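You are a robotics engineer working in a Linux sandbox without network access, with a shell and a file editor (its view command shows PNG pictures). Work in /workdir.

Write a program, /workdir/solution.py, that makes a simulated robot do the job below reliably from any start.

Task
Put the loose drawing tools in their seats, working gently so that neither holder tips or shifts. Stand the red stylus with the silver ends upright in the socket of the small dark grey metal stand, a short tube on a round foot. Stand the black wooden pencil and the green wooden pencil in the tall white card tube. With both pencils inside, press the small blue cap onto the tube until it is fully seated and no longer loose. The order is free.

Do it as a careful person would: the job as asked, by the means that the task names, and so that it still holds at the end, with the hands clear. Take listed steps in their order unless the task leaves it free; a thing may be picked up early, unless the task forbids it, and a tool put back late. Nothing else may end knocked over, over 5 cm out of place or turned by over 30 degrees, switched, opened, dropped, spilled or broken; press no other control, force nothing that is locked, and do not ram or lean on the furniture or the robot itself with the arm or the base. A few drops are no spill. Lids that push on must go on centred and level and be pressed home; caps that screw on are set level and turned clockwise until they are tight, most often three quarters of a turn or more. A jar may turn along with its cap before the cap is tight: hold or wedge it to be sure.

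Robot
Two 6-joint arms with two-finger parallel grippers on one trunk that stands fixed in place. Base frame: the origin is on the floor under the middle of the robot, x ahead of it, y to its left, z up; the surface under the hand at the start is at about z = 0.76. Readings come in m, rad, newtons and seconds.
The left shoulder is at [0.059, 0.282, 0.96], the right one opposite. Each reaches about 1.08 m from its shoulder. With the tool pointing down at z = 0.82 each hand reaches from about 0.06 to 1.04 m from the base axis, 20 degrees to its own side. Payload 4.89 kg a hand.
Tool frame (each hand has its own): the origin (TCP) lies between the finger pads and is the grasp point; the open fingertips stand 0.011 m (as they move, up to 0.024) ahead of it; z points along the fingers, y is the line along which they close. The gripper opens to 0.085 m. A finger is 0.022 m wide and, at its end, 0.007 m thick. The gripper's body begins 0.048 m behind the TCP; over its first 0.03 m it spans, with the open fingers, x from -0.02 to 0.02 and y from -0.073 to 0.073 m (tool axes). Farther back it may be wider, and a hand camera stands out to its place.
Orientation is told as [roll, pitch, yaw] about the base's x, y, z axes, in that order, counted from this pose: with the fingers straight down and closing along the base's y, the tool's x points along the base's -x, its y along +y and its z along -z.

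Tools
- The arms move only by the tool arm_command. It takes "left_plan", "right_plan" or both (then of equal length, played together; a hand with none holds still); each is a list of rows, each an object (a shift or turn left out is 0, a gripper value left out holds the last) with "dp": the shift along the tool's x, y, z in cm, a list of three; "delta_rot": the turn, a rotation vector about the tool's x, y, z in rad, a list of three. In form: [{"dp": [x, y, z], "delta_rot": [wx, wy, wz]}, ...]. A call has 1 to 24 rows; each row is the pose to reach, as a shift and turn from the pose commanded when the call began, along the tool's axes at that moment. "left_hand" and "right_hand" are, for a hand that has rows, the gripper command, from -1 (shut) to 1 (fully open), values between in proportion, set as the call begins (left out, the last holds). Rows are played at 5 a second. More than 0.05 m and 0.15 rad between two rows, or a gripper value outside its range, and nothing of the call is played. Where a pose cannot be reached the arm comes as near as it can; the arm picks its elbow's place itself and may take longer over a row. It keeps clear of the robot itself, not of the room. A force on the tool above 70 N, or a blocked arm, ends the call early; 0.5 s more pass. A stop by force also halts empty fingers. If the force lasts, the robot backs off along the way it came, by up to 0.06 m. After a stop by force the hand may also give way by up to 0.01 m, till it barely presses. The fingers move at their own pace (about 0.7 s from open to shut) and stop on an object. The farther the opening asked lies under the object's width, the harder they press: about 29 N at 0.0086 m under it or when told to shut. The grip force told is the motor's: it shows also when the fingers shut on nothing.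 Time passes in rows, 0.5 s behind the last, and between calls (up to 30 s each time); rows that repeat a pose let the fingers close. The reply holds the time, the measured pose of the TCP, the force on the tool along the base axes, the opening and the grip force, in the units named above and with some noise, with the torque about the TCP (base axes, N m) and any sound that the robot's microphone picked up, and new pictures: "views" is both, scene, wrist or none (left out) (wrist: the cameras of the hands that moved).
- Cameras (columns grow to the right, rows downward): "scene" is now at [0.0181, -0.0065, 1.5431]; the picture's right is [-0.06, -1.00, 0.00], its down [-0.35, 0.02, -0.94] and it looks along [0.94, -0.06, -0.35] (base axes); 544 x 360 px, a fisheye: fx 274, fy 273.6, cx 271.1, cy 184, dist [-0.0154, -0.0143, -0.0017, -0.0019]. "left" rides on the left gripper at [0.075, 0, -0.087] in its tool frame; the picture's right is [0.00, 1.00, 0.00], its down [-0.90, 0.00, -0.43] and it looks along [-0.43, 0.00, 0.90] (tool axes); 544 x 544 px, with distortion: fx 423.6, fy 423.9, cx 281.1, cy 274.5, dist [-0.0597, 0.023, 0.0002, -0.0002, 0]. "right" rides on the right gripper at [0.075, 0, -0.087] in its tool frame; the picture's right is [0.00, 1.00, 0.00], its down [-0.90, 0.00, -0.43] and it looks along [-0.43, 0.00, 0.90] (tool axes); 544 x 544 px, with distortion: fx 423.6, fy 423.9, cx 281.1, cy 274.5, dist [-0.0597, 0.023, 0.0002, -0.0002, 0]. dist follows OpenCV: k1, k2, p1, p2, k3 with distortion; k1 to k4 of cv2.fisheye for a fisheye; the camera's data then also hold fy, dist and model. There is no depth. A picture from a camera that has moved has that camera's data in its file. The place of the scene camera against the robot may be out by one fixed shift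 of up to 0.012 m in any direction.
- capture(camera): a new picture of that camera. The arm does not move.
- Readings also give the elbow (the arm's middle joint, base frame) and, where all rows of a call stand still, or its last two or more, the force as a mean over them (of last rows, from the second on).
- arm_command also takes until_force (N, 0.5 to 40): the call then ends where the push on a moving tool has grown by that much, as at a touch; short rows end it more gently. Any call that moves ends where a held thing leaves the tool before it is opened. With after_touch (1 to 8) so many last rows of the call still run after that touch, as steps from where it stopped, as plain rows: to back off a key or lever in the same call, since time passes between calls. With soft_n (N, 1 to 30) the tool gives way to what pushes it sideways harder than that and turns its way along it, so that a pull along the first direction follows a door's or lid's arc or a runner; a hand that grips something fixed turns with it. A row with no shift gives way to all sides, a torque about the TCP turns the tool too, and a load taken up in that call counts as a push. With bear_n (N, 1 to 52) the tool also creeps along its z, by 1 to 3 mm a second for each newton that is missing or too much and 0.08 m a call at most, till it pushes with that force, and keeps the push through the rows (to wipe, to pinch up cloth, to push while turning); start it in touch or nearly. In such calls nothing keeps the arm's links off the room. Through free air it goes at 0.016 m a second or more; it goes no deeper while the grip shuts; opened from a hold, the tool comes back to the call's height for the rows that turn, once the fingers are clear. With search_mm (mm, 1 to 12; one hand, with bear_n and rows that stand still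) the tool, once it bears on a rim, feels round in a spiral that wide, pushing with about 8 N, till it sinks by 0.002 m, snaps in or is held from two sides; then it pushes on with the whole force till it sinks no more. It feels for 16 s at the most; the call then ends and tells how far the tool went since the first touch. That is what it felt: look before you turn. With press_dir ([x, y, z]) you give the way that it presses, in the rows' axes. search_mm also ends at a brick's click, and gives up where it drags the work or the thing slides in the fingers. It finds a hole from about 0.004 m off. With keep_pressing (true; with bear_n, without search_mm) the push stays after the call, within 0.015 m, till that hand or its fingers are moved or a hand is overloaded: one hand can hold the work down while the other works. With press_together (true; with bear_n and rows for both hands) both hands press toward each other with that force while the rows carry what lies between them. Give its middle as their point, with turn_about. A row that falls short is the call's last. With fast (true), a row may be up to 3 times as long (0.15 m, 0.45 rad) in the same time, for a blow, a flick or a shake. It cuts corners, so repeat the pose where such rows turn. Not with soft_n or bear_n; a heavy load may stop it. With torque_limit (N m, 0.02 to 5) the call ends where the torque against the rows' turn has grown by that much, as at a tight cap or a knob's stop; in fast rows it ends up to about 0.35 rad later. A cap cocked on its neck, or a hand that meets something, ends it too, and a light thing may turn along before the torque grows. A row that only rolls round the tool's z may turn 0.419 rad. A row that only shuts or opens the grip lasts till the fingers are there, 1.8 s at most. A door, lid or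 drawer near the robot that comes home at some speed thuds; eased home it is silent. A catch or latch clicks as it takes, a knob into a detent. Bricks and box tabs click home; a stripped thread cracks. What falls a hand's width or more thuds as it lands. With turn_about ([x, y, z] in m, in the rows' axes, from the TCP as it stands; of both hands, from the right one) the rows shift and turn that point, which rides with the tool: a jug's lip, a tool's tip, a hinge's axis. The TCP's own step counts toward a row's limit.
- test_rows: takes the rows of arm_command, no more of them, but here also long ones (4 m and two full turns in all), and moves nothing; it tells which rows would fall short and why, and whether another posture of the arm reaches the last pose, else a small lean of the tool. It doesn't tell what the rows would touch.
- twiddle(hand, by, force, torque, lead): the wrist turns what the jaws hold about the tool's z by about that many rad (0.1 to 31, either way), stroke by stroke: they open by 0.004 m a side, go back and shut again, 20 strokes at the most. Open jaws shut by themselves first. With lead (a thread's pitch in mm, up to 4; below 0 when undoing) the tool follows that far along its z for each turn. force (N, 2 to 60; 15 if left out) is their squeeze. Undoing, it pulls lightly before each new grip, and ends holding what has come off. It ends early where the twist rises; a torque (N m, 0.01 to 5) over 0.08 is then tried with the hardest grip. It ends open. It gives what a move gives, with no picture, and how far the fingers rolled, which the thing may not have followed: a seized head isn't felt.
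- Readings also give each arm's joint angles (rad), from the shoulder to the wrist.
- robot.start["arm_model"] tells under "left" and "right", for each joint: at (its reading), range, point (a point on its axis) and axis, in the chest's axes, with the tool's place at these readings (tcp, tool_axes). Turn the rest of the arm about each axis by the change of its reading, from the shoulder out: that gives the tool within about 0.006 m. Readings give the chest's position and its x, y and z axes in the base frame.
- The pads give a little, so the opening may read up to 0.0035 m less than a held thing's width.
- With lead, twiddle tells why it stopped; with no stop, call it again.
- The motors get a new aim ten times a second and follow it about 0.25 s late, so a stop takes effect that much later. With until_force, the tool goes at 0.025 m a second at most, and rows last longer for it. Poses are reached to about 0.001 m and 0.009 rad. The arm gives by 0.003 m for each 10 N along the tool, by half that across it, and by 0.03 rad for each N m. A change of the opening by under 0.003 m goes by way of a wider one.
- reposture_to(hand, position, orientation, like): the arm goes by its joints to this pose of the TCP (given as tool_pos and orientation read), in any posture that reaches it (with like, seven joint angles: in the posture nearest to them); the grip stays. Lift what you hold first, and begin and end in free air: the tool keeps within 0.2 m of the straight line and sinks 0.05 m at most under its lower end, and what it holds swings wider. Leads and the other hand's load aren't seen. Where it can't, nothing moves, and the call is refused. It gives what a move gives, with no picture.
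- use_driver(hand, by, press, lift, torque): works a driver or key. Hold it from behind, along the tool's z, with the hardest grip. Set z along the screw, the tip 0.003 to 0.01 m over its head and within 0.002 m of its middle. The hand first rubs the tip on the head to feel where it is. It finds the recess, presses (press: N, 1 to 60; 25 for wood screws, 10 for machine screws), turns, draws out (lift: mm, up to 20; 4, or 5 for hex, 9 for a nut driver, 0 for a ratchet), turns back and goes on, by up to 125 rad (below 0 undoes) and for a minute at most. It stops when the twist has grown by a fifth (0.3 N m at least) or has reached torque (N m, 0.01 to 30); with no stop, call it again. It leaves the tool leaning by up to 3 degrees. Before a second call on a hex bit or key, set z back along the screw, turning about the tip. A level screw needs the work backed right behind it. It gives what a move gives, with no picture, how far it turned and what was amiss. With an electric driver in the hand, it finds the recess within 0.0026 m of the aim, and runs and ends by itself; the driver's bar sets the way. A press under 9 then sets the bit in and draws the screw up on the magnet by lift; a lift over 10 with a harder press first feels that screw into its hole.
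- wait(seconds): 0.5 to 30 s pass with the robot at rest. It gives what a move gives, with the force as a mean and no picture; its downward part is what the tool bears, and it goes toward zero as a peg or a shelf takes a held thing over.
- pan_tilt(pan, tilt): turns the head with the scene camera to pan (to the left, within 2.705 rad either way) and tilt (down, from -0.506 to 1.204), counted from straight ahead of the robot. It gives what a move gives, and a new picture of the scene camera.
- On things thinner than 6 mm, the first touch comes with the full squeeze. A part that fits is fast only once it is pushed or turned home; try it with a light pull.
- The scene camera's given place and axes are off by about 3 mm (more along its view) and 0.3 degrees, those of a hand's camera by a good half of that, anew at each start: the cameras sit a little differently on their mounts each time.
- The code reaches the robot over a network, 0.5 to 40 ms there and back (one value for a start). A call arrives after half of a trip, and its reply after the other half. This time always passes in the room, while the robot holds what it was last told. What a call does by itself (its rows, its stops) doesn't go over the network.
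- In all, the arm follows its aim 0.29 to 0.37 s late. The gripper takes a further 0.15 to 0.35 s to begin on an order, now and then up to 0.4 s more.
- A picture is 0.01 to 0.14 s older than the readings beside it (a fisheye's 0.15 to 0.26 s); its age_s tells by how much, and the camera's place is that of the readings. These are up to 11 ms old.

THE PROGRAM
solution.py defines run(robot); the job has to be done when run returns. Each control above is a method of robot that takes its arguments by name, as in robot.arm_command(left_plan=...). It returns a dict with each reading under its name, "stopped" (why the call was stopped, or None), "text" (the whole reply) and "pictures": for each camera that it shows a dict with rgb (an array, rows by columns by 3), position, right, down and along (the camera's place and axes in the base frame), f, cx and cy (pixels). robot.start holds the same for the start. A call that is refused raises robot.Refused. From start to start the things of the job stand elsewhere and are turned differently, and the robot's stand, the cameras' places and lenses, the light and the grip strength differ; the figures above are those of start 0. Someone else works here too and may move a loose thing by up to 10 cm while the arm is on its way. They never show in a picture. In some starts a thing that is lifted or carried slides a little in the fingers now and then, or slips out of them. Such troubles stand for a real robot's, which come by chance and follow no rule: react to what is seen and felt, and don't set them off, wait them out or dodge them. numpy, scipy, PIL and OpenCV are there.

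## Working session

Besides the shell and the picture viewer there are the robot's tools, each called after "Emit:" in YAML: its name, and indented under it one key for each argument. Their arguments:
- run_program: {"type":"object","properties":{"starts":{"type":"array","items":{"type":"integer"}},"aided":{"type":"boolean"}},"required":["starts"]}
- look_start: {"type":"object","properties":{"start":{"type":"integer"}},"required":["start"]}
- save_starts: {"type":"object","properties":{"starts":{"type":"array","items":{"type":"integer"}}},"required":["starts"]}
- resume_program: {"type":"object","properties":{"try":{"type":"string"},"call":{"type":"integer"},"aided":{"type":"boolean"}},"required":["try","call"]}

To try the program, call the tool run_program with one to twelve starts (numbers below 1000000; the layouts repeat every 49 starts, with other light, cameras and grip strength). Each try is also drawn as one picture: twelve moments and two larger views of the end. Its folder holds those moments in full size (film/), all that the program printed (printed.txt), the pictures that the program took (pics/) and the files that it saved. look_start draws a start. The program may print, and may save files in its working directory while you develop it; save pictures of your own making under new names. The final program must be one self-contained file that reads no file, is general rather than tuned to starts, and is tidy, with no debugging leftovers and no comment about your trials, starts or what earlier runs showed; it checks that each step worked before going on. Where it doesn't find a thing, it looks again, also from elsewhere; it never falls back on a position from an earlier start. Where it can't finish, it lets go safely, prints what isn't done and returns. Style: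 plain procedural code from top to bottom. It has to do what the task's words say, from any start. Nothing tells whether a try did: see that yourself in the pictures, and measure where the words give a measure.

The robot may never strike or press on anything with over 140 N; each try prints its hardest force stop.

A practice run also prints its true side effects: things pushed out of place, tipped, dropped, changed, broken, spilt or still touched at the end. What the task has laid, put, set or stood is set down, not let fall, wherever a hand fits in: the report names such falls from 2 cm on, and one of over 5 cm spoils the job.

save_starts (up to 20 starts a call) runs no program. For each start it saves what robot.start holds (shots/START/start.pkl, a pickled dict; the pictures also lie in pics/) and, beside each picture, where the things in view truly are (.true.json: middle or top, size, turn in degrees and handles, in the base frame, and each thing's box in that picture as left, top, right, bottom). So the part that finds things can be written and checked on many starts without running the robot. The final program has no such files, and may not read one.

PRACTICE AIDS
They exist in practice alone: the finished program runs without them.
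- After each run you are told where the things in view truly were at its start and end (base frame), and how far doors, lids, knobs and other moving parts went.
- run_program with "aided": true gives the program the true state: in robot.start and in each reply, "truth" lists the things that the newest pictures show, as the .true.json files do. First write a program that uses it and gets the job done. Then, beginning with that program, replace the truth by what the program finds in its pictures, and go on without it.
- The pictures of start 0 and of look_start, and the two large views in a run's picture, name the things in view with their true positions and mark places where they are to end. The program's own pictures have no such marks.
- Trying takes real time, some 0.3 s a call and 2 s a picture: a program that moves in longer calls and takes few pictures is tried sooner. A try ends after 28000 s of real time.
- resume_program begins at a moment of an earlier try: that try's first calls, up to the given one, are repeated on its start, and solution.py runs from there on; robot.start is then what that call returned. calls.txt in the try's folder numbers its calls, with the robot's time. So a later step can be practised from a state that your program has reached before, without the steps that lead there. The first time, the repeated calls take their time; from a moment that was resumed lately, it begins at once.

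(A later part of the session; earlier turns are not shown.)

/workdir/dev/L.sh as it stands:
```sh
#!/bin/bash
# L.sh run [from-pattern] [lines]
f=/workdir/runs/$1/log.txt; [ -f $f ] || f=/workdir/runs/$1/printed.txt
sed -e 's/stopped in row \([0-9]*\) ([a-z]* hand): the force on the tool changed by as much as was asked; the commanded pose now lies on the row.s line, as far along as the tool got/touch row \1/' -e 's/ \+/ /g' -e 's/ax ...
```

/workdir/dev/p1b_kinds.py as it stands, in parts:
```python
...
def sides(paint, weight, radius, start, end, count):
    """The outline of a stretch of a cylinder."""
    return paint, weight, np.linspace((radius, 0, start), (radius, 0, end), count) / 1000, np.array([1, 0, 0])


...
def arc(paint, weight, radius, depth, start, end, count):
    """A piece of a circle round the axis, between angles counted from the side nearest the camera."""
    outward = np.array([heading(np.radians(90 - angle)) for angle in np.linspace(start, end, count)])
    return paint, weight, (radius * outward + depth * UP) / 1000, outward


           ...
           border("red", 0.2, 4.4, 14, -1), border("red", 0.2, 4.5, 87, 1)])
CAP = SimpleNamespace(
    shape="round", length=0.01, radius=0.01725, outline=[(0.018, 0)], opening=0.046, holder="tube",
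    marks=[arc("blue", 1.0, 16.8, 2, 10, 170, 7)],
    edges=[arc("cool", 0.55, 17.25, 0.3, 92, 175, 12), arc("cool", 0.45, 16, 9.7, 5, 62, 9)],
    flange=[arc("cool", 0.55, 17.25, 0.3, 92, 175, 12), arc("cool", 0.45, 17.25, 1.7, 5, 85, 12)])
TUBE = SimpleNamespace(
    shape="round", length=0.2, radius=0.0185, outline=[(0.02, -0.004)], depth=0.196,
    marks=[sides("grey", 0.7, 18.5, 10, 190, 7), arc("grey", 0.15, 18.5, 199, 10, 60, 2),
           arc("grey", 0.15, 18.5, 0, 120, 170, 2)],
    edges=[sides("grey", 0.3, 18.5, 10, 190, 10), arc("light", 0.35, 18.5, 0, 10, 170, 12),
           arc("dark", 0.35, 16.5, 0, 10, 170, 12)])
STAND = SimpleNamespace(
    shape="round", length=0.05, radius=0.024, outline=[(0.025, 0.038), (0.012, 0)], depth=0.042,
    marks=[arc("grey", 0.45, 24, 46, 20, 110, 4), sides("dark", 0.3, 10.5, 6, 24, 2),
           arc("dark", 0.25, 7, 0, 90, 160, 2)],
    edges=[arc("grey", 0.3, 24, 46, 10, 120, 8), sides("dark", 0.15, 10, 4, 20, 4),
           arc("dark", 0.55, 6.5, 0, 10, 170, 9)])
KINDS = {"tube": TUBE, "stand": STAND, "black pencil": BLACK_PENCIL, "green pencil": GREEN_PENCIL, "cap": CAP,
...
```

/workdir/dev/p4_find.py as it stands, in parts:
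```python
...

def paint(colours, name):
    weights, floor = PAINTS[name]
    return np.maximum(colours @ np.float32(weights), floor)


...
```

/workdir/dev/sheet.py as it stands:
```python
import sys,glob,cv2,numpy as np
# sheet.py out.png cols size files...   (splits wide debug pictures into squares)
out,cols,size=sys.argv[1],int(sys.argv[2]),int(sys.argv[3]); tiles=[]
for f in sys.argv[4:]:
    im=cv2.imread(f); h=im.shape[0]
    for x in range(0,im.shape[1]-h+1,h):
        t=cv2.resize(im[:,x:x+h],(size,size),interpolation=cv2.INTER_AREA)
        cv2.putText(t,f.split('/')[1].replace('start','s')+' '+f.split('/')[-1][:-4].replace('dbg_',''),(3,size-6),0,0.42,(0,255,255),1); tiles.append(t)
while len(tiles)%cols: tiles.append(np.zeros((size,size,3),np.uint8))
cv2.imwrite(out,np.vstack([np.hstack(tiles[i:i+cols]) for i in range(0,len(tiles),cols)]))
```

```bash
cd /workdir && dev/L.sh 012_start1 "PICK" 50 | cut -c1-200; echo ======; dev/L.sh 012_start5 "PICK green" 42 | cut -c1-220
```

```text
[30 t=52] PICK black pencil left [0.8371 0.2832 0.7849] z [ 0. 0. -1.] cost 1.43
[32 t=87] find black pencil pt [0.9153 0.128 0.764 ] ax [ 0.447 -0.895 0. ] sc 0.57 mid [0.8769 0.205 0.764 ] 0.6s
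 truth drawing pencil [0.875, 0.205, 0.764] yaw -64.0 tilt 0 [0.76, 0.768]
 truth drawing pencil [0.643, 0.226, 0.764] yaw 79.0 tilt 0 [0.76, 0.768]
[37 t=98] picked w=0.0071 pt [0.1727 0. 0.0206] ax [ 1. 0. -0.] sc 1.00
[38 t=98] stop: stopped in row 20 (left hand): the held thing left the tool; the commanded pose is now the measured one | heard: None right [0.4212, -0.6997, 1.1999] F [0.0, -0.4, 0.4] w 0.0851
Trouble with the black pencil: the right arm was stopped on its way: stopped in row 20 (left hand): the held thing left the tool; the commanded pose is now the measured one.
[38 t=102] SEEK black pencil [0.8771 0.2051 0.8345]
[40 t=106] find black pencil pt [0.9176 0.1184 0.764 ] ax [ 0.401 -0.916 0. ] sc 0.73 mid [0.8831 0.1972 0.764 ] 1.4s
 truth drawing pencil [0.884, 0.196, 0.764] yaw -66.0 tilt 36 [0.758, 0.769]
 truth drawing pencil [0.643, 0.226, 0.764] yaw 79.0 tilt 0 [0.76, 0.768]
[40 t=106] PICK black pencil left [0.8482 0.2768 0.7849] z [ 0. 0. -1.] cost 1.43
[42 t=110] find black pencil pt [0.9181 0.1171 0.764 ] ax [ 0.396 -0.918 0. ] sc 0.65 mid [0.884 0.1961 0.764 ] 0.6s
 truth drawing pencil [0.884, 0.196, 0.764] yaw -66.0 tilt 36 [0.758, 0.769]
 truth drawing pencil [0.643, 0.226, 0.764] yaw 79.0 tilt 0 [0.76, 0.768]
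Trouble with the black pencil: the fingers stand 0.1 mm apart: they don't hold the black pencil.
[49 t=124] SEEK black pencil [0.8831 0.1972 0.764 ]
[51 t=127] find black pencil pt [0.9159 0.1174 0.764 ] ax [ 0.405 -0.914 0. ] sc 0.75 mid [0.8811 0.196 0.764 ] 1.4s
 truth drawing pencil [0.88, 0.195, 0.764] yaw -67.0 tilt 72 [0.759, 0.769]
 truth drawing pencil [0.643, 0.226, 0.764] yaw 79.0 tilt 0 [0.76, 0.768]
[51 t=127] PICK black pencil left [0.8458 0.2756 0.7849] z [ 0. 0. -1.] cost 1.43
[53 t=132] find black pencil pt [0.9175 0.1163 0.764 ] ax [ 0.409 -0.913 0. ] sc 0.60 mid [0.8824 0.1948 0.764 ] 0.6s
 truth drawing pencil [0.88, 0.195, 0.764] yaw -67.0 tilt 72 [0.759, 0.769]
 truth drawing pencil [0.643, 0.226, 0.764] yaw 79.0 tilt 0 [0.76, 0.768]
Trouble with the black pencil: the fingers stand 0.0 mm apart: they don't hold the black pencil.
[60 t=146] SEEK black pencil [0.8811 0.196 0.764 ]
[62 t=149] find black pencil pt [0.9199 0.119 0.764 ] ax [ 0.413 -0.911 0. ] sc 0.67 mid [0.8844 0.1974 0.764 ] 1.2s
 truth drawing pencil [0.885, 0.196, 0.764] yaw -66.0 tilt 0 [0.76, 0.768]
 truth drawing pencil [0.643, 0.226, 0.764] yaw 79.0 tilt 0 [0.76, 0.768]
[62 t=149] PICK black pencil left [0.8484 0.2766 0.7849] z [ 0. 0. -1.] cost 1.43
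[64 t=153] find black pencil pt [0.923 0.1182 0.764 ] ax [ 0.422 -0.906 0. ] sc 0.57 mid [0.8867 0.1962 0.764 ] 0.5s
 truth drawing pencil [0.885, 0.196, 0.764] yaw -66.0 tilt 0 [0.76, 0.768]
 truth drawing pencil [0.643, 0.226, 0.764] yaw 79.0 tilt 0 [0.76, 0.768]
Trouble with the black pencil: the fingers stand 0.0 mm apart: they don't hold the black pencil.
[72 t=168] SEEK black pencil [0.8844 0.1974 0.764 ]
[74 t=171] find black pencil None mid None 1.3s
 truth drawing pencil [0.889, 0.198, 0.764] yaw -64.0 tilt 72 [0.759, 0.769]
 truth drawing pencil [0.643, 0.226, 0.764] yaw 79.0 tilt 0 [0.76, 0.768]
[76 t=177] find black pencil pt [0.9275 0.1217 0.764 ] ax [ 0.442 -0.897 0. ] sc 0.77 mid [0.8895 0.1988 0.764 ] 1.2s
 truth drawing pencil [0.889, 0.198, 0.764] yaw -64.0 tilt 72 [0.759, 0.769]
 truth drawing pencil [0.643, 0.226, 0.764] yaw 79.0 tilt 0 [0.76, 0.768]
[76 t=177] PICK black pencil left [0.8511 0.2769 0.7849] z [ 0. 0. -1.] cost 1.48
[78 t=182] find black pencil pt [0.9293 0.121 0.764 ] ax [ 0.44 -0.898 0. ] sc 0.65 mid [0.8914 0.1982 0.764 ] 0.6s
 truth drawing pencil [0.889, 0.198, 0.764] yaw -64.0 tilt 72 [0.759, 0.769]
 truth drawing pencil [0.643, 0.226, 0.764] yaw 79.0 tilt 0 [0.76, 0.768]
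Trouble with the black pencil: the fingers stand 0.0 mm apart: they don't hold the black pencil.
[86 t=197] SEEK black pencil [0.8895 0.1988 0.764 ]
[88 t=200] find black pencil pt [0.9335 0.1251 0.764 ] ax [ 0.441 -0.897 0. ] sc 0.70 mid [0.8955 0.2023 0.764 ] 1.3s
 truth drawing pencil [0.896, 0.201, 0.764] yaw -63.0 tilt 180 [0.76, 0.768]
 truth drawing pencil [0.643, 0.226, 0.764] yaw 79.0 tilt 0 [0.76, 0.768]
======
[104 t=232] PICK green pencil left [0.8206 0.5002 0.7849] z [ 0. 0. -1.] cost 0.00
[106 t=239] find green pencil pt [0.7767 0.575 0.764 ] ax [-0.497 0.868 0. ] sc 0.77 mid [0.8194 0.5003 0.764 ] 0.6s
 truth drawing pencil [0.991, -0.272, 0.85] yaw -162.0 tilt 89 [0.764, 0.936]
 truth drawing pencil [0.819, 0.5, 0.764] yaw 120.0 tilt 0 [0.76, 0.768]
[108 t=242] stop: touch row 8 | heard: None left [0.8201, 0.4973, 0.7837] F [-0.5, 0.0, 1.4] w 0.0276
[116 t=254] picked w=0.0070 pt [-0.0864 -0. 0.0225] ax [-1. 0. -0.] sc 1.00
[116 t=254] LAY green pencil left [ 0.688 -0. 0.7849]
[119 t=265] let go at [ 0.6875 -0.0005 0.7868] F [-0.8, 0.1, 2.5] w 0.0067
[122 t=270] SEEK green pencil [0.688 0.0004 0.7624]
[126 t=281] find green pencil pt [0.6885 0.0862 0.764 ] ax [-0.009 1. 0. ] sc 0.79 mid [0.6893 0.0002 0.764 ] 1.3s
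 truth drawing pencil [0.991, -0.272, 0.85] yaw -162.0 tilt 89 [0.764, 0.936]
 truth drawing pencil [0.687, -0.001, 0.764] yaw 90.0 tilt 18 [0.759, 0.769]
[126 t=281] PICK green pencil right [ 0.69 -0.0868 0.7849] z [ 0. 0. -1.] cost 1.53
[128 t=286] find green pencil pt [0.688 0.0861 0.764 ] ax [-0.009 1. 0. ] sc 0.61 mid [0.6888 0.0001 0.764 ] 0.5s
 truth drawing pencil [0.991, -0.272, 0.85] yaw -162.0 tilt 89 [0.764, 0.936]
 truth drawing pencil [0.687, -0.001, 0.764] yaw 90.0 tilt 18 [0.759, 0.769]
[134 t=297] picked w=0.0071 pt [0.1723 0. 0.0214] ax [1. 0. 0.002] sc 1.00
[135 t=297] stop: stopped in row 22 (right hand): the held thing left the tool; the commanded pose is now the measured one | heard: thud right [0.9507, -0.2656, 1.247] F [-0.3, 0.3, -0.1] w 0.0
Trouble with the green pencil: the right arm was stopped on its way: stopped in row 22 (right hand): the held thing left the tool; the commanded pose is now the measured one.
[135 t=302] SEEK green pencil [ 0.9596 -0.2491 1.1581]
[138 t=309] find green pencil None mid None 1.2s
 truth drawing pencil [0.991, -0.271, 0.85] yaw -155.0 tilt 88 [0.764, 0.936]
 truth drawing pencil [1.005, -0.236, 0.764] yaw -150.0 tilt 18 [0.759, 0.769]
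[140 t=315] find green pencil pt [ 0.932 -0.2793 0.764 ] ax [-0.861 -0.508 0. ] sc 0.80 mid [ 1.006 -0.2356 0.764 ] 1.3s
 truth drawing pencil [0.991, -0.271, 0.85] yaw -155.0 tilt 88 [0.764, 0.936]
 truth drawing pencil [1.005, -0.236, 0.764] yaw -150.0 tilt 18 [0.759, 0.769]
Trouble with the green pencil: no hand can take the green pencil from where it lies.
[140 t=315] SEEK green pencil [ 1.006 -0.2356 0.764 ]
[142 t=336] find green pencil None mid None 1.3s
 truth drawing pencil [0.991, -0.271, 0.85] yaw -155.0 tilt 88 [0.764, 0.936]
 truth drawing pencil [1.005, -0.236, 0.764] yaw -150.0 tilt 18 [0.759, 0.769]
[145 t=348] find green pencil pt [ 0.9326 -0.2785 0.764 ] ax [-0.863 -0.505 0. ] sc 0.82 mid [ 1.0068 -0.2351 0.764 ] 1.4s
 truth drawing pencil [0.991, -0.271, 0.85] yaw -155.0 tilt 88 [0.764, 0.936]
 truth drawing pencil [1.005, -0.236, 0.764] yaw -150.0 tilt 18 [0.759, 0.769]
Trouble with the green pencil: no hand can take the green pencil from where it lies.
[145 t=348] SEEK green pencil [ 1.0068 -0.2351 0.764 ]
[147 t=365] find green pencil pt [ 0.9334 -0.2785 0.764 ] ax [-0.862 -0.507 0. ] sc 0.82 mid [ 1.0075 -0.2348 0.764 ] 1.2s
 truth drawing pencil [0.991, -0.271, 0.85] yaw -155.0 tilt 88 [0.764, 0.936]
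 truth drawing pencil [1.005, -0.236, 0.764] yaw -150.0 tilt 18 [0.759, 0.769]
Trouble with the green pencil: no hand can take the green pencil from where it lies.
[147 t=365] SEEK green pencil [ 1.0075 -0.2348 0.764 ]
[149 t=379] find green pencil pt [ 0.9329 -0.2789 0.764 ] ax [-0.862 -0.507 0. ] sc 0.83 mid [ 1.007 -0.2353 0.764 ] 1.5s
```

```bash
cd /workdir && for s in 0 1 2 3 4 5; do echo == $s; dev/L.sh 012_start$s "." 2000 | grep -a "Trouble\|held rod\|picked\|met some\|CHECK pencil\|left the tool\|surveyed.*cpu" | sed -e 's/held rod.*sc \([0-9.]*\) mid.*| load/rod \1 load/' -e 's/was.*//' -e "s/array//g" | cut -c1-190 | uniq | grep -av "cap is nowhere\|no hand can" | head -22; done
```

```text
== 0
[30 t=53] surveyed 26s cpu, edge 0.575 {'left': ([-0.001 , -0.0007, 0.0002, -0.0035, -0.0011, 0.001 , -0.0003, 0.0007, 0.0015]), 'right': ([ 0.0024, 0.0001, 0. , 0.0029, 0.0017, 0.0002, 0.00
[39 t=97] picked w=0.0067 pt [ 0.1737 -0. 0.0219] ax [1. 0. 0.002] sc 1.00
[45 t=112] rod 0.48 load [ 0.1758 -0.0009 0.0207] [ 1. -0.006 0.002] 
[55 t=142] CHECK pencil_is_in black pencil True None
[63 t=160] picked w=0.0068 pt [0.1732 0. 0.0217] ax [ 1. 0. -0.] sc 1.00
[70 t=180] rod 0.44 load [ 0.1746 -0.0015 0.021 ] [ 1. -0.01 0.004] 
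[80 t=209] CHECK pencil_is_in green pencil True None
[88 t=228] picked w=0.0342 pt [-0.0001 0. 0.0193] ax [ 0.004 0. -1. ] sc 1.00
[144 t=334] surveyed 17s cpu, edge 0.575 {'left': ([-0.001 , -0.0007, 0.0002, -0.0035, -0.0011, 0.001 , -0.0003, 0.0007, 0.0015]), 'right': ([ 0.0024, 0.0001, 0. , 0.0029, 0.0017, 0.0002, 0.
[154 t=372] picked w=0.0091 pt [0.038 0. 0.0692] ax [0.706 0. 0.708] sc 1.00
[159 t=385] rod 0.61 load [ 0.0388 -0.0004 0.0694] [ 0.705 -0.002 0.71 ] 
== 1
[30 t=52] surveyed 30s cpu, edge 0.526 {'left': ([-0.0001, 0.0008, -0.0038, 0.0014, 0.0017, 0.0007, 0.0018, 0.0012, -0.0027]), 'right': ([-0.0005, 0.001 , -0.0004, 0.0003, 0.0045, 0.0008, -0
[37 t=98] picked w=0.0071 pt [0.1727 0. 0.0206] ax [ 1. 0. -0.] sc 1.00
[38 t=98] stop: stopped in row 20 (left hand): the held thing left the tool; the commanded pose is now the measured one | heard: None right [0.4212, -0.6997, 1.1999] F [0.0, -0.4, 0.4] w 0.0
Trouble with the black pencil: the right arm 
Trouble with the black pencil: the fingers stand 0.1 mm apart: they don't hold the black pencil.
Trouble with the black pencil: the fingers stand 0.0 mm apart: they don't hold the black pencil.
[108 t=245] picked w=0.0076 pt [0.172 0. 0.0202] ax [ 1. 0. -0.001] sc 1.00
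[113 t=257] rod 0.51 load [ 0.1713 -0.0011 0.0222] [ 1. -0.003 -0.006] 
[124 t=289] CHECK pencil_is_in black pencil True None
Trouble with the green pencil: the fingers stand 0.1 mm apart: they don't hold the green pencil.
Trouble with the green pencil: the fingers stand 0.0 mm apart: they don't hold the green pencil.
Trouble with the green pencil: the fingers stand 0.2 mm apart: they don't hold the green pencil.
Trouble with the green pencil: the fingers stand 0.0 mm apart: they don't hold the green pencil.
Trouble with the green pencil: the fingers stand 0.2 mm apart: they don't hold the green pencil.
[219 t=465] picked w=0.0099 pt [ 0.0366 -0. 0.0673] ax [ 0.706 -0. 0.709] sc 1.00
[224 t=478] rod 0.22 load [ 0.0361 -0.0085 0.0683] [ 0.709 -0.115 0.695] 
[228 t=487] rod 0.20 load [ 0.0354 -0.0085 0.0696] [ 0.704 -0.114 0.701] 
[232 t=497] rod 0.51 load [ 0.0373 -0.0077 0.0688] [ 0.712 -0.095 0.696] 
== 2
[30 t=52] surveyed 31s cpu, edge 0.576 {'left': ([-0.0002, 0.0009, 0.0012, -0.0051, 0.0025, -0.004 , -0.0014, 0.0001, 0. ]), 'right': ([-0.0005, 0.0015, 0.0032, -0.0037, 0.002 , 0.0006, 0.00
[37 t=98] picked w=0.0076 pt [ 0.1729 -0. 0.0201] ax [ 1. -0. -0.003] sc 1.00
[42 t=108] rod 0.47 load [0.1738 0.0012 0.0206] [ 1. -0.001 -0.006] 
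[54 t=138] CHECK pencil_is_in black pencil True None
[61 t=155] picked w=0.0073 pt [0.1735 0. 0.0209] ax [ 1. -0. -0.001] sc 1.00
[68 t=174] rod 0.43 load [0.1726 0.0004 0.0215] [ 1. -0.003 0.001] 
[78 t=207] CHECK pencil_is_in green pencil True None
[86 t=225] picked w=0.0342 pt [0.0062 0. 0.0193] ax [-0.34 0. -0.94] sc 1.00
Trouble with the cap: the cap doesn't show between the fingers as it should.
[103 t=263] picked w=0.0342 pt [ 0.0067 -0. 0.02 ] ax [-0.34 0. -0.94] sc 1.00
Trouble with the cap: the cap doesn't show between the fingers as it should.
[120 t=300] picked w=0.0343 pt [ 0.0058 -0. 0.0199] ax [-0.342 0. -0.94 ] sc 1.00
Trouble with the cap: the cap doesn't show between the fingers as it should.
[137 t=336] picked w=0.0346 pt [0.0062 0. 0.0197] ax [-0.34 0. -0.94] sc 1.00
Trouble with the cap: the cap doesn't show between the fingers as it should.
[154 t=373] picked w=0.0343 pt [ 0.0065 -0. 0.0196] ax [-0.342 -0. -0.94 ] sc 1.00
Trouble with the cap: the cap doesn't show between the fingers as it should.
[171 t=409] picked w=0.0344 pt [ 0.0069 -0. 0.0197] ax [-0.344 -0. -0.939] sc 1.00
Trouble with the cap: the cap doesn't show between the fingers as it should.
[189 t=447] picked w=0.0346 pt [ 0.0059 -0. 0.0201] ax [-0.344 -0. -0.939] sc 1.00
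Trouble with the cap: the cap doesn't show between the fingers as it should.
[207 t=492] picked w=0.0092 pt [ 0.0389 -0. 0.0687] ax [ 0.707 -0. 0.707] sc 1.00
== 3
[30 t=52] surveyed 29s cpu, edge 0.477 {'left': ([-0.0005, 0.0001, -0.0009, 0.0028, 0.0007, 0.0021, 0.0018, -0.001 , 0.0006]), 'right': ([ 0.0002, 0.0006, 0.0005, 0.0011, 0.0038, 0.0032, -0.
[37 t=96] picked w=0.0075 pt [ 0.1732 -0. 0.0216] ax [ 1. -0. 0.003] sc 1.00
[43 t=111] rod 0.50 load [ 0.1724 -0.0013 0.0205] [ 1. 0. -0.001] 
[53 t=140] CHECK pencil_is_in black pencil True None
[62 t=160] picked w=0.0069 pt [-0.0857 -0. 0.0205] ax [-1. 0. -0.003] sc 1.00
[82 t=215] picked w=0.0072 pt [ 0.1734 -0. 0.0216] ax [ 1. -0. 0.002] sc 1.00
[86 t=224] rod 0.46 load [ 0.1748 -0.0012 0.021 ] [1. 0.002 0.005] 
[97 t=254] CHECK pencil_is_in green pencil True None
[104 t=270] picked w=0.0341 pt [ 0.0003 -0. 0.019 ] ax [-0.003 0. -1. ] sc 1.00
[162 t=376] surveyed 16s cpu, edge 0.477 {'left': ([-0.0005, 0.0001, -0.0009, 0.0028, 0.0007, 0.0021, 0.0018, -0.001 , 0.0006]), 'right': ([ 0.0002, 0.0006, 0.0005, 0.0011, 0.0038, 0.0032, -
[200 t=454] surveyed 13s cpu, edge 0.477 {'left': ([-0.0005, 0.0001, -0.0009, 0.0028, 0.0007, 0.0021, 0.0018, -0.001 , 0.0006]), 'right': ([ 0.0002, 0.0006, 0.0005, 0.0011, 0.0038, 0.0032, -
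[238 t=530] surveyed 13s cpu, edge 0.477 {'left': ([-0.0005, 0.0001, -0.0009, 0.0028, 0.0007, 0.0021, 0.0018, -0.001 , 0.0006]), 'right': ([ 0.0002, 0.0006, 0.0005, 0.0011, 0.0038, 0.0032, -
[276 t=606] surveyed 14s cpu, edge 0.477 {'left': ([-0.0005, 0.0001, -0.0009, 0.0028, 0.0007, 0.0021, 0.0018, -0.001 , 0.0006]), 'right': ([ 0.0002, 0.0006, 0.0005, 0.0011, 0.0038, 0.0032, -
[314 t=682] surveyed 13s cpu, edge 0.477 {'left': ([-0.0005, 0.0001, -0.0009, 0.0028, 0.0007, 0.0021, 0.0018, -0.001 , 0.0006]), 'right': ([ 0.0002, 0.0006, 0.0005, 0.0011, 0.0038, 0.0032, -
[352 t=757] surveyed 14s cpu, edge 0.477 {'left': ([-0.0005, 0.0001, -0.0009, 0.0028, 0.0007, 0.0021, 0.0018, -0.001 , 0.0006]), 'right': ([ 0.0002, 0.0006, 0.0005, 0.0011, 0.0038, 0.0032, -
[363 t=796] picked w=0.0093 pt [0.038 0. 0.0683] ax [ 0.707 -0. 0.707] sc 1.00
[367 t=807] rod 0.58 load [ 0.0377 -0.0017 0.0666] [ 0.714 -0.005 0.7 ] 
The stylus met something on its way in.
[374 t=815] rod 0.58 load [ 0.0383 -0.0022 0.0657] [ 0.735 -0.007 0.678] 
== 4
[30 t=52] surveyed 29s cpu, edge 0.525 {'left': ([-0.0012, -0.0012, 0.0004, 0.0007, -0.0009, -0.0002, 0.0008, 0.0001, 0.0015]), 'right': ([ 0.0011, -0.0001, -0.0027, -0.0005, 0.0003, -0.0002
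[37 t=95] picked w=0.0066 pt [0.1728 0. 0.0209] ax [ 1. 0. -0.004] sc 1.00
[43 t=111] rod 0.49 load [0.174 0.0011 0.0354] [0.995 0.01 0.102] 
[53 t=142] CHECK pencil_is_in black pencil True None
[60 t=158] picked w=0.0070 pt [0.1734 0. 0.0217] ax [ 1. 0. -0.] sc 1.00
[63 t=168] stop: stopped in row 9 (left hand): the held thing left the tool; the commanded pose is now the measured one | heard: thud left [0.6484, -0.3617, 1.2661] F [-0.5, 1.3, -0.4] w 0.0
Trouble with the green pencil: the left arm 
[76 t=203] picked w=0.0071 pt [0.1727 0. 0.0211] ax [1. 0. 0.005] sc 1.00
[81 t=217] rod 0.49 load [ 0.1733 -0.0001 0.0289] [ 0.999 -0.001 0.043] 
[94 t=252] CHECK pencil_is_in green pencil True None
[104 t=271] picked w=0.0346 pt [0.0006 0. 0.0197] ax [ 0.007 0. -1. ] sc 1.00
[183 t=403] surveyed 13s cpu, edge 0.525 {'left': ([-0.0012, -0.0012, 0.0004, 0.0007, -0.0009, -0.0002, 0.0008, 0.0001, 0.0015]), 'right': ([ 0.0011, -0.0001, -0.0027, -0.0005, 0.0003, -0.00
[221 t=480] surveyed 12s cpu, edge 0.525 {'left': ([-0.0012, -0.0012, 0.0004, 0.0007, -0.0009, -0.0002, 0.0008, 0.0001, 0.0015]), 'right': ([ 0.0011, -0.0001, -0.0027, -0.0005, 0.0003, -0.00
[259 t=557] surveyed 12s cpu, edge 0.525 {'left': ([-0.0012, -0.0012, 0.0004, 0.0007, -0.0009, -0.0002, 0.0008, 0.0001, 0.0015]), 'right': ([ 0.0011, -0.0001, -0.0027, -0.0005, 0.0003, -0.00
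[297 t=633] surveyed 14s cpu, edge 0.525 {'left': ([-0.0012, -0.0012, 0.0004, 0.0007, -0.0009, -0.0002, 0.0008, 0.0001, 0.0015]), 'right': ([ 0.0011, -0.0001, -0.0027, -0.0005, 0.0003, -0.00
[335 t=712] surveyed 12s cpu, edge 0.525 {'left': ([-0.0012, -0.0012, 0.0004, 0.0007, -0.0009, -0.0002, 0.0008, 0.0001, 0.0015]), 'right': ([ 0.0011, -0.0001, -0.0027, -0.0005, 0.0003, -0.00
[373 t=788] surveyed 14s cpu, edge 0.525 {'left': ([-0.0012, -0.0012, 0.0004, 0.0007, -0.0009, -0.0002, 0.0008, 0.0001, 0.0015]), 'right': ([ 0.0011, -0.0001, -0.0027, -0.0005, 0.0003, -0.00
[387 t=827] picked w=0.0093 pt [ 0.0722 0. -0.0016] ax [ 0.941 0. -0.337] sc 1.00
[407 t=865] picked w=0.0092 pt [ 0.038 -0. 0.0679] ax [0.7 0. 0.715] sc 1.00
[412 t=877] rod 0.30 load [ 0.0393 -0.0009 0.0695] [ 0.705 -0.004 0.709] 
== 5
[30 t=52] surveyed 29s cpu, edge 0.578 {'left': ([ 0.0007, 0.0004, 0.0024, -0.0018, -0.0014, 0.0015, 0.0007, 0.0016, 0.0024]), 'right': ([ 0.001 , 0.0026, 0.0034, -0.0006, -0.0006, 0.0009, 0
[43 t=103] picked w=0.0065 pt [-0.0858 0. 0.0227] ax [-1. 0. 0.003] sc 1.00
[44 t=103] stop: stopped in row 9 (left hand): the held thing left the tool; the commanded pose is now the measured one | heard: thud left [0.8324, 0.0703, 0.9612] F [1.3, -0.5, 0.4] w 0.0
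Trouble with the black pencil: the left arm 
[58 t=127] picked w=0.0067 pt [-0.0868 0. 0.0231] ax [-1. 0. 0.004] sc 1.00
Trouble with the black pencil: the fingers stand 0.0 mm apart: they don't hold the black pencil.
[88 t=192] picked w=0.0074 pt [0.1728 0. 0.0214] ax [1. 0. 0.003] sc 1.00
[94 t=206] rod 0.49 load [0.1705 0.0006 0.0252] [ 1. -0.01 0.003] 
[104 t=232] CHECK pencil_is_in black pencil True None
[116 t=254] picked w=0.0070 pt [-0.0864 -0. 0.0225] ax [-1. 0. -0.] sc 1.00
[134 t=297] picked w=0.0071 pt [0.1723 0. 0.0214] ax [1. 0. 0.002] sc 1.00
[135 t=297] stop: stopped in row 22 (right hand): the held thing left the tool; the commanded pose is now the measured one | heard: thud right [0.9507, -0.2656, 1.247] F [-0.3, 0.3, -0.1] w 
Trouble with the green pencil: the right arm 
[165 t=435] picked w=0.0089 pt [-0.0645 0. 0.0219] ax [-1. 0. -0.002] sc 1.00
[189 t=489] picked w=0.0094 pt [ 0.0375 -0. 0.0709] ax [ 0.7 -0. 0.715] sc 1.00
[195 t=503] rod 0.56 load [ 0.0379 -0.0007 0.07 ] [0.71 0.024 0.703] 
```

```bash
cd /workdir && head -c 1200 runs/012_start4/calls.txt; echo; sed -n '119,122p;140,145p' runs/012_start4/calls.txt | cut -c1-400; python3 dev/sheet.py viz/a.png 5 300 $(for s in 0 2 3 4; do ls runs/012_start$s/dbg_*cap.png | head -3; done) runs/012_start1/dbg_*rod.png
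```

```text
1 3.4 s arm_command
2 6.5 s arm_command
3 6.5 s capture
4 8.6 s arm_command
5 8.7 s capture
6 11.9 s arm_command
7 12.0 s capture
8 14.7 s arm_command
9 14.8 s capture
10 17.3 s arm_command
11 17.4 s capture
12 21.9 s arm_command
13 21.9 s capture
14 25.1 s arm_command
15 25.1 s capture
16 29.9 s arm_command
17 33.5 s arm_command
18 33.6 s capture
19 35.7 s arm_command
20 35.8 s capture
21 39.1 s arm_command
22 39.2 s capture
23 41.9 s arm_command
24 41.9 s capture
25 44.5 s arm_command
26 44.5 s capture
27 49.1 s arm_command
28 49.1 s capture
29 52.3 s arm_command
30 52.3 s capture
31 83.7 s arm_command
32 83.8 s capture
33 86.9 s arm_command
34 89.3 s arm_command
35 91.5 s arm_command
36 92.4 s arm_command
37 95.1 s arm_command
38 99.8 s arm_command
39 105.4 s arm_command
40 108.2 s arm_command
41 111.3 s arm_command
42 111.4 s capture
43 111.5 s capture
44 113.4 s arm_command
45 118.9 s arm_command
46 123.1 s arm_command
47 125.2 s arm_command
48 126.0 s arm_command
49 128.5 s arm_command
50 134.2 s arm_command
51 138.4 s arm_command
52 141.9 s arm_command
53 142.0 s capture
54 146.4 s arm_command
55 146.5 s capture
56 149.6 s arm_command
57 151.8 s arm_command
58 154.1 s arm_co
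119 294.4 s arm_command
120 296.6 s arm_command
121 298.9 s arm_command
122 298.9 s capture
140 327.8 s arm_command
141 330.5 s arm_command
142 331.4 s arm_command
143 335.2 s arm_command
144 336.1 s arm_command
145 337.9 s arm_command
```

View /workdir/viz/a.png

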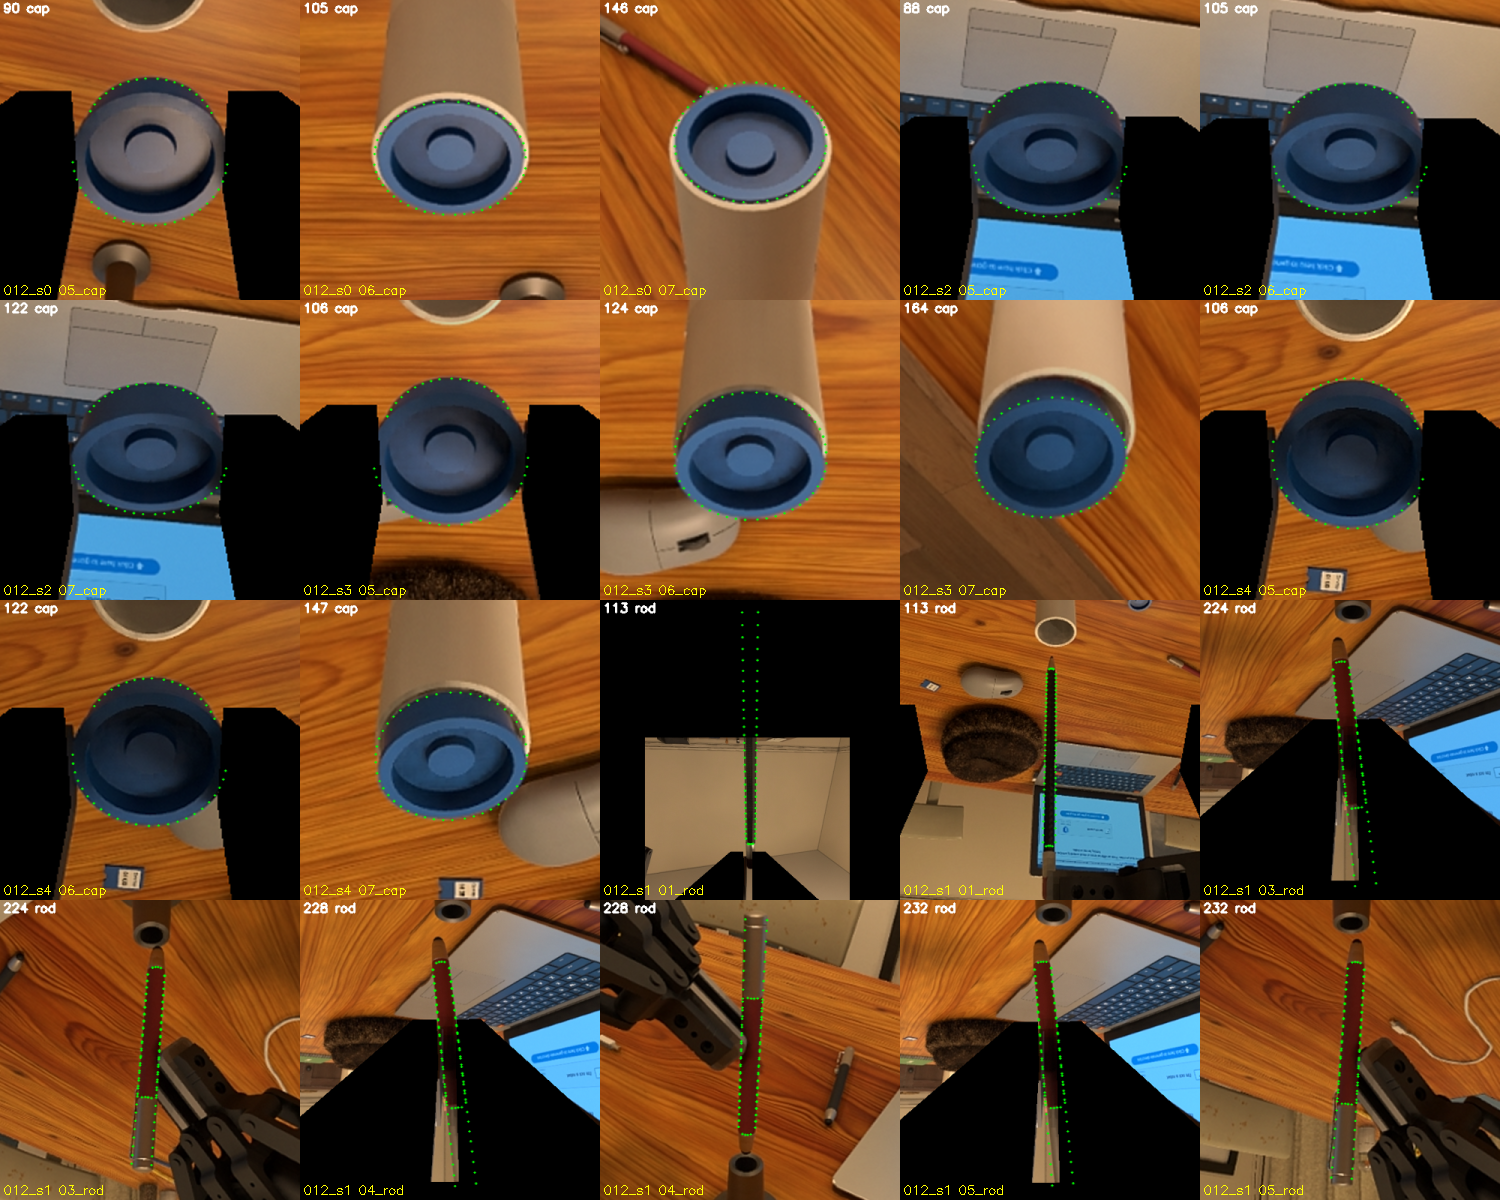

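```bash
cd /workdir && python3 - <<'EOF'
import re
def sub(p,old,new,count=1):
    s=open(p).read()
    assert old in s,(p,old)
    open(p,'w').write(s.replace(old,new,count))
def between(p,a,b,new):
    s=open(p).read(); i=s.index(a); j=s.index(b,i) if b else len(s)
    open(p,'w').write(s[:i]+new+s[j:])
# --- kinds
K='dev/p1b_kinds.py'
between(K,"CAP = SimpleNamespace(","KINDS = ",'''CAP = SimpleNamespace(
    shape="round", length=0.01, radius=0.01725, outline=[(0.018, 0)], opening=0.046, holder="tube",
    marks=[arc("blue", 1.0, 16.8, 2, 10, 170, 7)],
    edges=[arc("navy", 0.55, 17.25, 0.2, 92, 178, 14), arc("navy", 0.45, 16, 9.8, 2, 62, 10)])
TUBE = SimpleNamespace(
    shape="round", length=0.2, radius=0.0185, outline=[(0.02, -0.004)], depth=0.196,
    marks=[sides("grey", 0.7, 18.5, 10, 190, 7), arc("grey", 0.15, 18.5, 199, 10, 60, 2),
           arc("grey", 0.15, 18.5, 0, 120, 170, 2)],
    edges=[sides("grey", 0.3, 18.5, 10, 190, 10), arc("light", 0.35, 18.5, 0, 10, 170, 12),
           arc("dark", 0.35, 16.5, 0, 10, 170, 12)])
STAND = SimpleNamespace(
    shape="round", length=0.05, radius=0.024, outline=[(0.025, 0.038), (0.012, 0)], depth=0.042,
    marks=[arc("grey", 0.45, 24, 46, 20, 110, 4), sides("dark", 0.3, 10.5, 6, 24, 2),
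           arc("dark", 0.25, 7, 0, 90, 160, 2)],
    edges=[arc("grey", 0.3, 24, 46, 10, 120, 8), sides("dark", 0.15, 10, 4, 20, 4),
           arc("dark", 0.55, 6.5, 0, 10, 170, 9)])
''')
sub('dev/p4_find.py','''def paint(colours, name):
''','''def paint(colours, name):
    if name == "navy":
        return np.exp(colours) @ np.float32([-1.0, 0, 0.3])
''')
EOF
cat > dev/t_cap.py <<'EOF'
import sys; sys.path.insert(0,'/workdir/dev')
from lib import *
# colours in the in-hand cap pictures, relative to wood
for f in ['runs/012_start0/dbg_05_cap.png','runs/012_start2/dbg_05_cap.png','runs/012_start4/dbg_05_cap.png','runs/012_start3/dbg_06_cap.png']:
    im=cv2.imread(f)[...,::-1].astype(float); c=(im+8)/[178,100,38]
    print(f)
    for y in range(80,330,10): print(y,np.round(c[y,206],2),'navy %.2f'%(c[y,206]@[-1,0,0.3]),'cool %.2f'%(np.log(c[y,206])@[-.5,0,.5]),end=' | ' if y%20==0 else '\n')
    print()
EOF
python3 dev/t_cap.py
```

```text
runs/012_start0/dbg_05_cap.png
80 [1.02 1.04 1.37] navy -0.61 cool 0.15 | 90 [0.96 0.94 1.29] navy -0.57 cool 0.15
100 [0.98 1.05 1.63] navy -0.49 cool 0.25 | 110 [0.24 0.53 1.82] navy 0.31 cool 1.02
120 [0.22 0.5  1.74] navy 0.30 cool 1.04 | 130 [0.57 0.98 2.76] navy 0.26 cool 0.79
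140 [0.66 1.07 2.84] navy 0.20 cool 0.73 | 150 [0.7  1.09 2.68] navy 0.11 cool 0.67
160 [0.6  0.94 2.37] navy 0.11 cool 0.69 | 170 [0.06 0.2  1.03] navy 0.25 cool 1.45
180 [0.7  1.17 3.16] navy 0.25 cool 0.75 | 190 [0.71 1.19 3.18] navy 0.24 cool 0.75
200 [0.72 1.2  3.26] navy 0.26 cool 0.76 | 210 [0.72 1.21 3.29] navy 0.26 cool 0.76
220 [0.74 1.23 3.37] navy 0.27 cool 0.76 | 230 [0.74 1.22 3.26] navy 0.24 cool 0.74
240 [0.71 1.15 3.  ] navy 0.19 cool 0.72 | 250 [0.43 0.71 1.84] navy 0.12 cool 0.72
260 [0.08 0.23 0.97] navy 0.21 cool 1.26 | 270 [0.05 0.2  1.  ] navy 0.25 cool 1.49
280 [0.04 0.2  1.05] navy 0.27 cool 1.58 | 290 [0.69 1.22 3.55] navy 0.38 cool 0.82
300 [0.04 2.63 0.21] navy 0.02 cool 0.77 | 310 [0.93 0.91 0.84] navy -0.67 cool -0.05
320 [0.79 0.7  0.45] navy -0.66 cool -0.29 | 
runs/012_start2/dbg_05_cap.png
80 [0.85 1.37 3.29] navy 0.13 cool 0.67 | 90 [0.84 1.37 3.37] navy 0.17 cool 0.69
100 [0.84 1.38 3.39] navy 0.18 cool 0.70 | 110 [0.4  0.73 2.13] navy 0.24 cool 0.84
120 [0.24 0.55 1.89] navy 0.33 cool 1.04 | 130 [0.23 0.53 1.87] navy 0.33 cool 1.05
140 [0.24 0.54 1.89] navy 0.33 cool 1.04 | 150 [0.27 0.63 2.24] navy 0.40 cool 1.06
160 [0.33 0.77 2.71] navy 0.48 cool 1.05 | 170 [0.26 0.59 2.08] navy 0.37 cool 1.04
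180 [0.07 0.27 1.18] navy 0.28 cool 1.39 | 190 [0.37 0.88 3.13] navy 0.57 cool 1.07
200 [0.36 0.87 3.11] navy 0.57 cool 1.08 | 210 [0.37 0.86 3.11] navy 0.57 cool 1.07
220 [0.37 0.9  3.18] navy 0.58 cool 1.08 | 230 [0.27 0.7  2.58] navy 0.50 cool 1.13
240 [0.22 0.58 2.11] navy 0.41 cool 1.13 | 250 [0.06 0.24 1.03] navy 0.25 cool 1.45
260 [0.06 0.26 1.16] navy 0.29 cool 1.47 | 270 [0.09 0.31 1.39] navy 0.33 cool 1.37
280 [0.38 0.95 3.37] navy 0.63 cool 1.09 | 290 [0.24 0.36 0.76] navy -0.01 cool 0.59
300 [0.4 1.2 4. ] navy 0.80 cool 1.15 | 310 [0.49 1.79 6.26] navy 1.38 cool 1.27
320 [0.5  1.79 6.32] navy 1.39 cool 1.27 | 
runs/012_start4/dbg_05_cap.png
80 [1.06 1.08 0.95] navy -0.77 cool -0.05 | 90 [0.98 0.95 0.89] navy -0.71 cool -0.04
100 [1.07 1.08 0.92] navy -0.79 cool -0.07 | 110 [0.32 0.57 1.71] navy 0.19 cool 0.84
120 [0.29 0.57 1.82] navy 0.25 cool 0.91 | 130 [0.2  0.49 1.71] navy 0.31 cool 1.07
140 [0.2  0.5  1.71] navy 0.31 cool 1.07 | 150 [0.11 0.23 0.68] navy 0.10 cool 0.93
160 [0.08 0.18 0.66] navy 0.11 cool 1.03 | 170 [0.07 0.2  0.82] navy 0.18 cool 1.25
180 [0.15 0.35 1.24] navy 0.22 cool 1.07 | 190 [0.21 0.45 1.45] navy 0.23 cool 0.97
200 [0.22 0.46 1.47] navy 0.22 cool 0.95 | 210 [0.24 0.51 1.68] navy 0.27 cool 0.98
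220 [0.25 0.55 1.87] navy 0.31 cool 1.00 | 230 [0.28 0.61 2.08] navy 0.35 cool 1.01
240 [0.25 0.62 2.21] navy 0.41 cool 1.08 | 250 [0.25 0.64 2.32] navy 0.44 cool 1.11
260 [0.17 0.43 1.63] navy 0.32 cool 1.14 | 270 [0.06 0.21 1.  ] navy 0.24 cool 1.44
280 [0.06 0.25 1.18] navy 0.29 cool 1.48 | 290 [0.42 0.99 3.45] navy 0.62 cool 1.06
300 [0.39 0.87 3.05] navy 0.52 cool 1.02 | 310 [0.98 0.97 0.82] navy -0.73 cool -0.09
320 [0.98 0.94 0.74] navy -0.76 cool -0.14 | 
runs/012_start3/dbg_06_cap.png
80 [0.84 1.15 2.16] navy -0.20 cool 0.47 | 90 [0.85 1.17 2.16] navy -0.20 cool 0.47
100 [0.86 1.19 2.24] navy -0.19 cool 0.48 | 110 [0.85 1.19 2.26] navy -0.17 cool 0.49
120 [0.49 0.8  1.95] navy 0.09 cool 0.69 | 130 [0.2  0.49 1.82] navy 0.35 cool 1.11
140 [0.2  0.5  1.79] navy 0.33 cool 1.09 | 150 [0.21 0.52 1.87] navy 0.35 cool 1.10
160 [0.47 1.15 4.03] navy 0.74 cool 1.07 | 170 [0.37 0.92 3.39] navy 0.65 cool 1.11
180 [0.22 0.56 2.11] navy 0.41 cool 1.12 | 190 [0.17 0.47 1.87] navy 0.39 cool 1.19
200 [0.43 1.1  3.95] navy 0.75 cool 1.11 | 210 [0.43 1.12 4.03] navy 0.78 cool 1.12
220 [0.42 1.11 4.03] navy 0.79 cool 1.13 | 230 [0.42 1.11 4.03] navy 0.79 cool 1.14
240 [0.31 0.86 3.21] navy 0.65 cool 1.16 | 250 [0.22 0.54 2.03] navy 0.39 cool 1.11
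260 [0.09 0.25 1.03] navy 0.22 cool 1.22 | 270 [0.11 0.31 1.26] navy 0.27 cool 1.21
280 [0.34 0.87 3.13] navy 0.60 cool 1.11 | 290 [0.67 0.98 2.61] navy 0.11 cool 0.68
300 [0.98 0.95 0.82] navy -0.73 cool -0.09 | 310 [0.97 0.9  0.63] navy -0.78 cool -0.21
320 [0.99 0.98 0.82] navy -0.75 cool -0.10 | 
```

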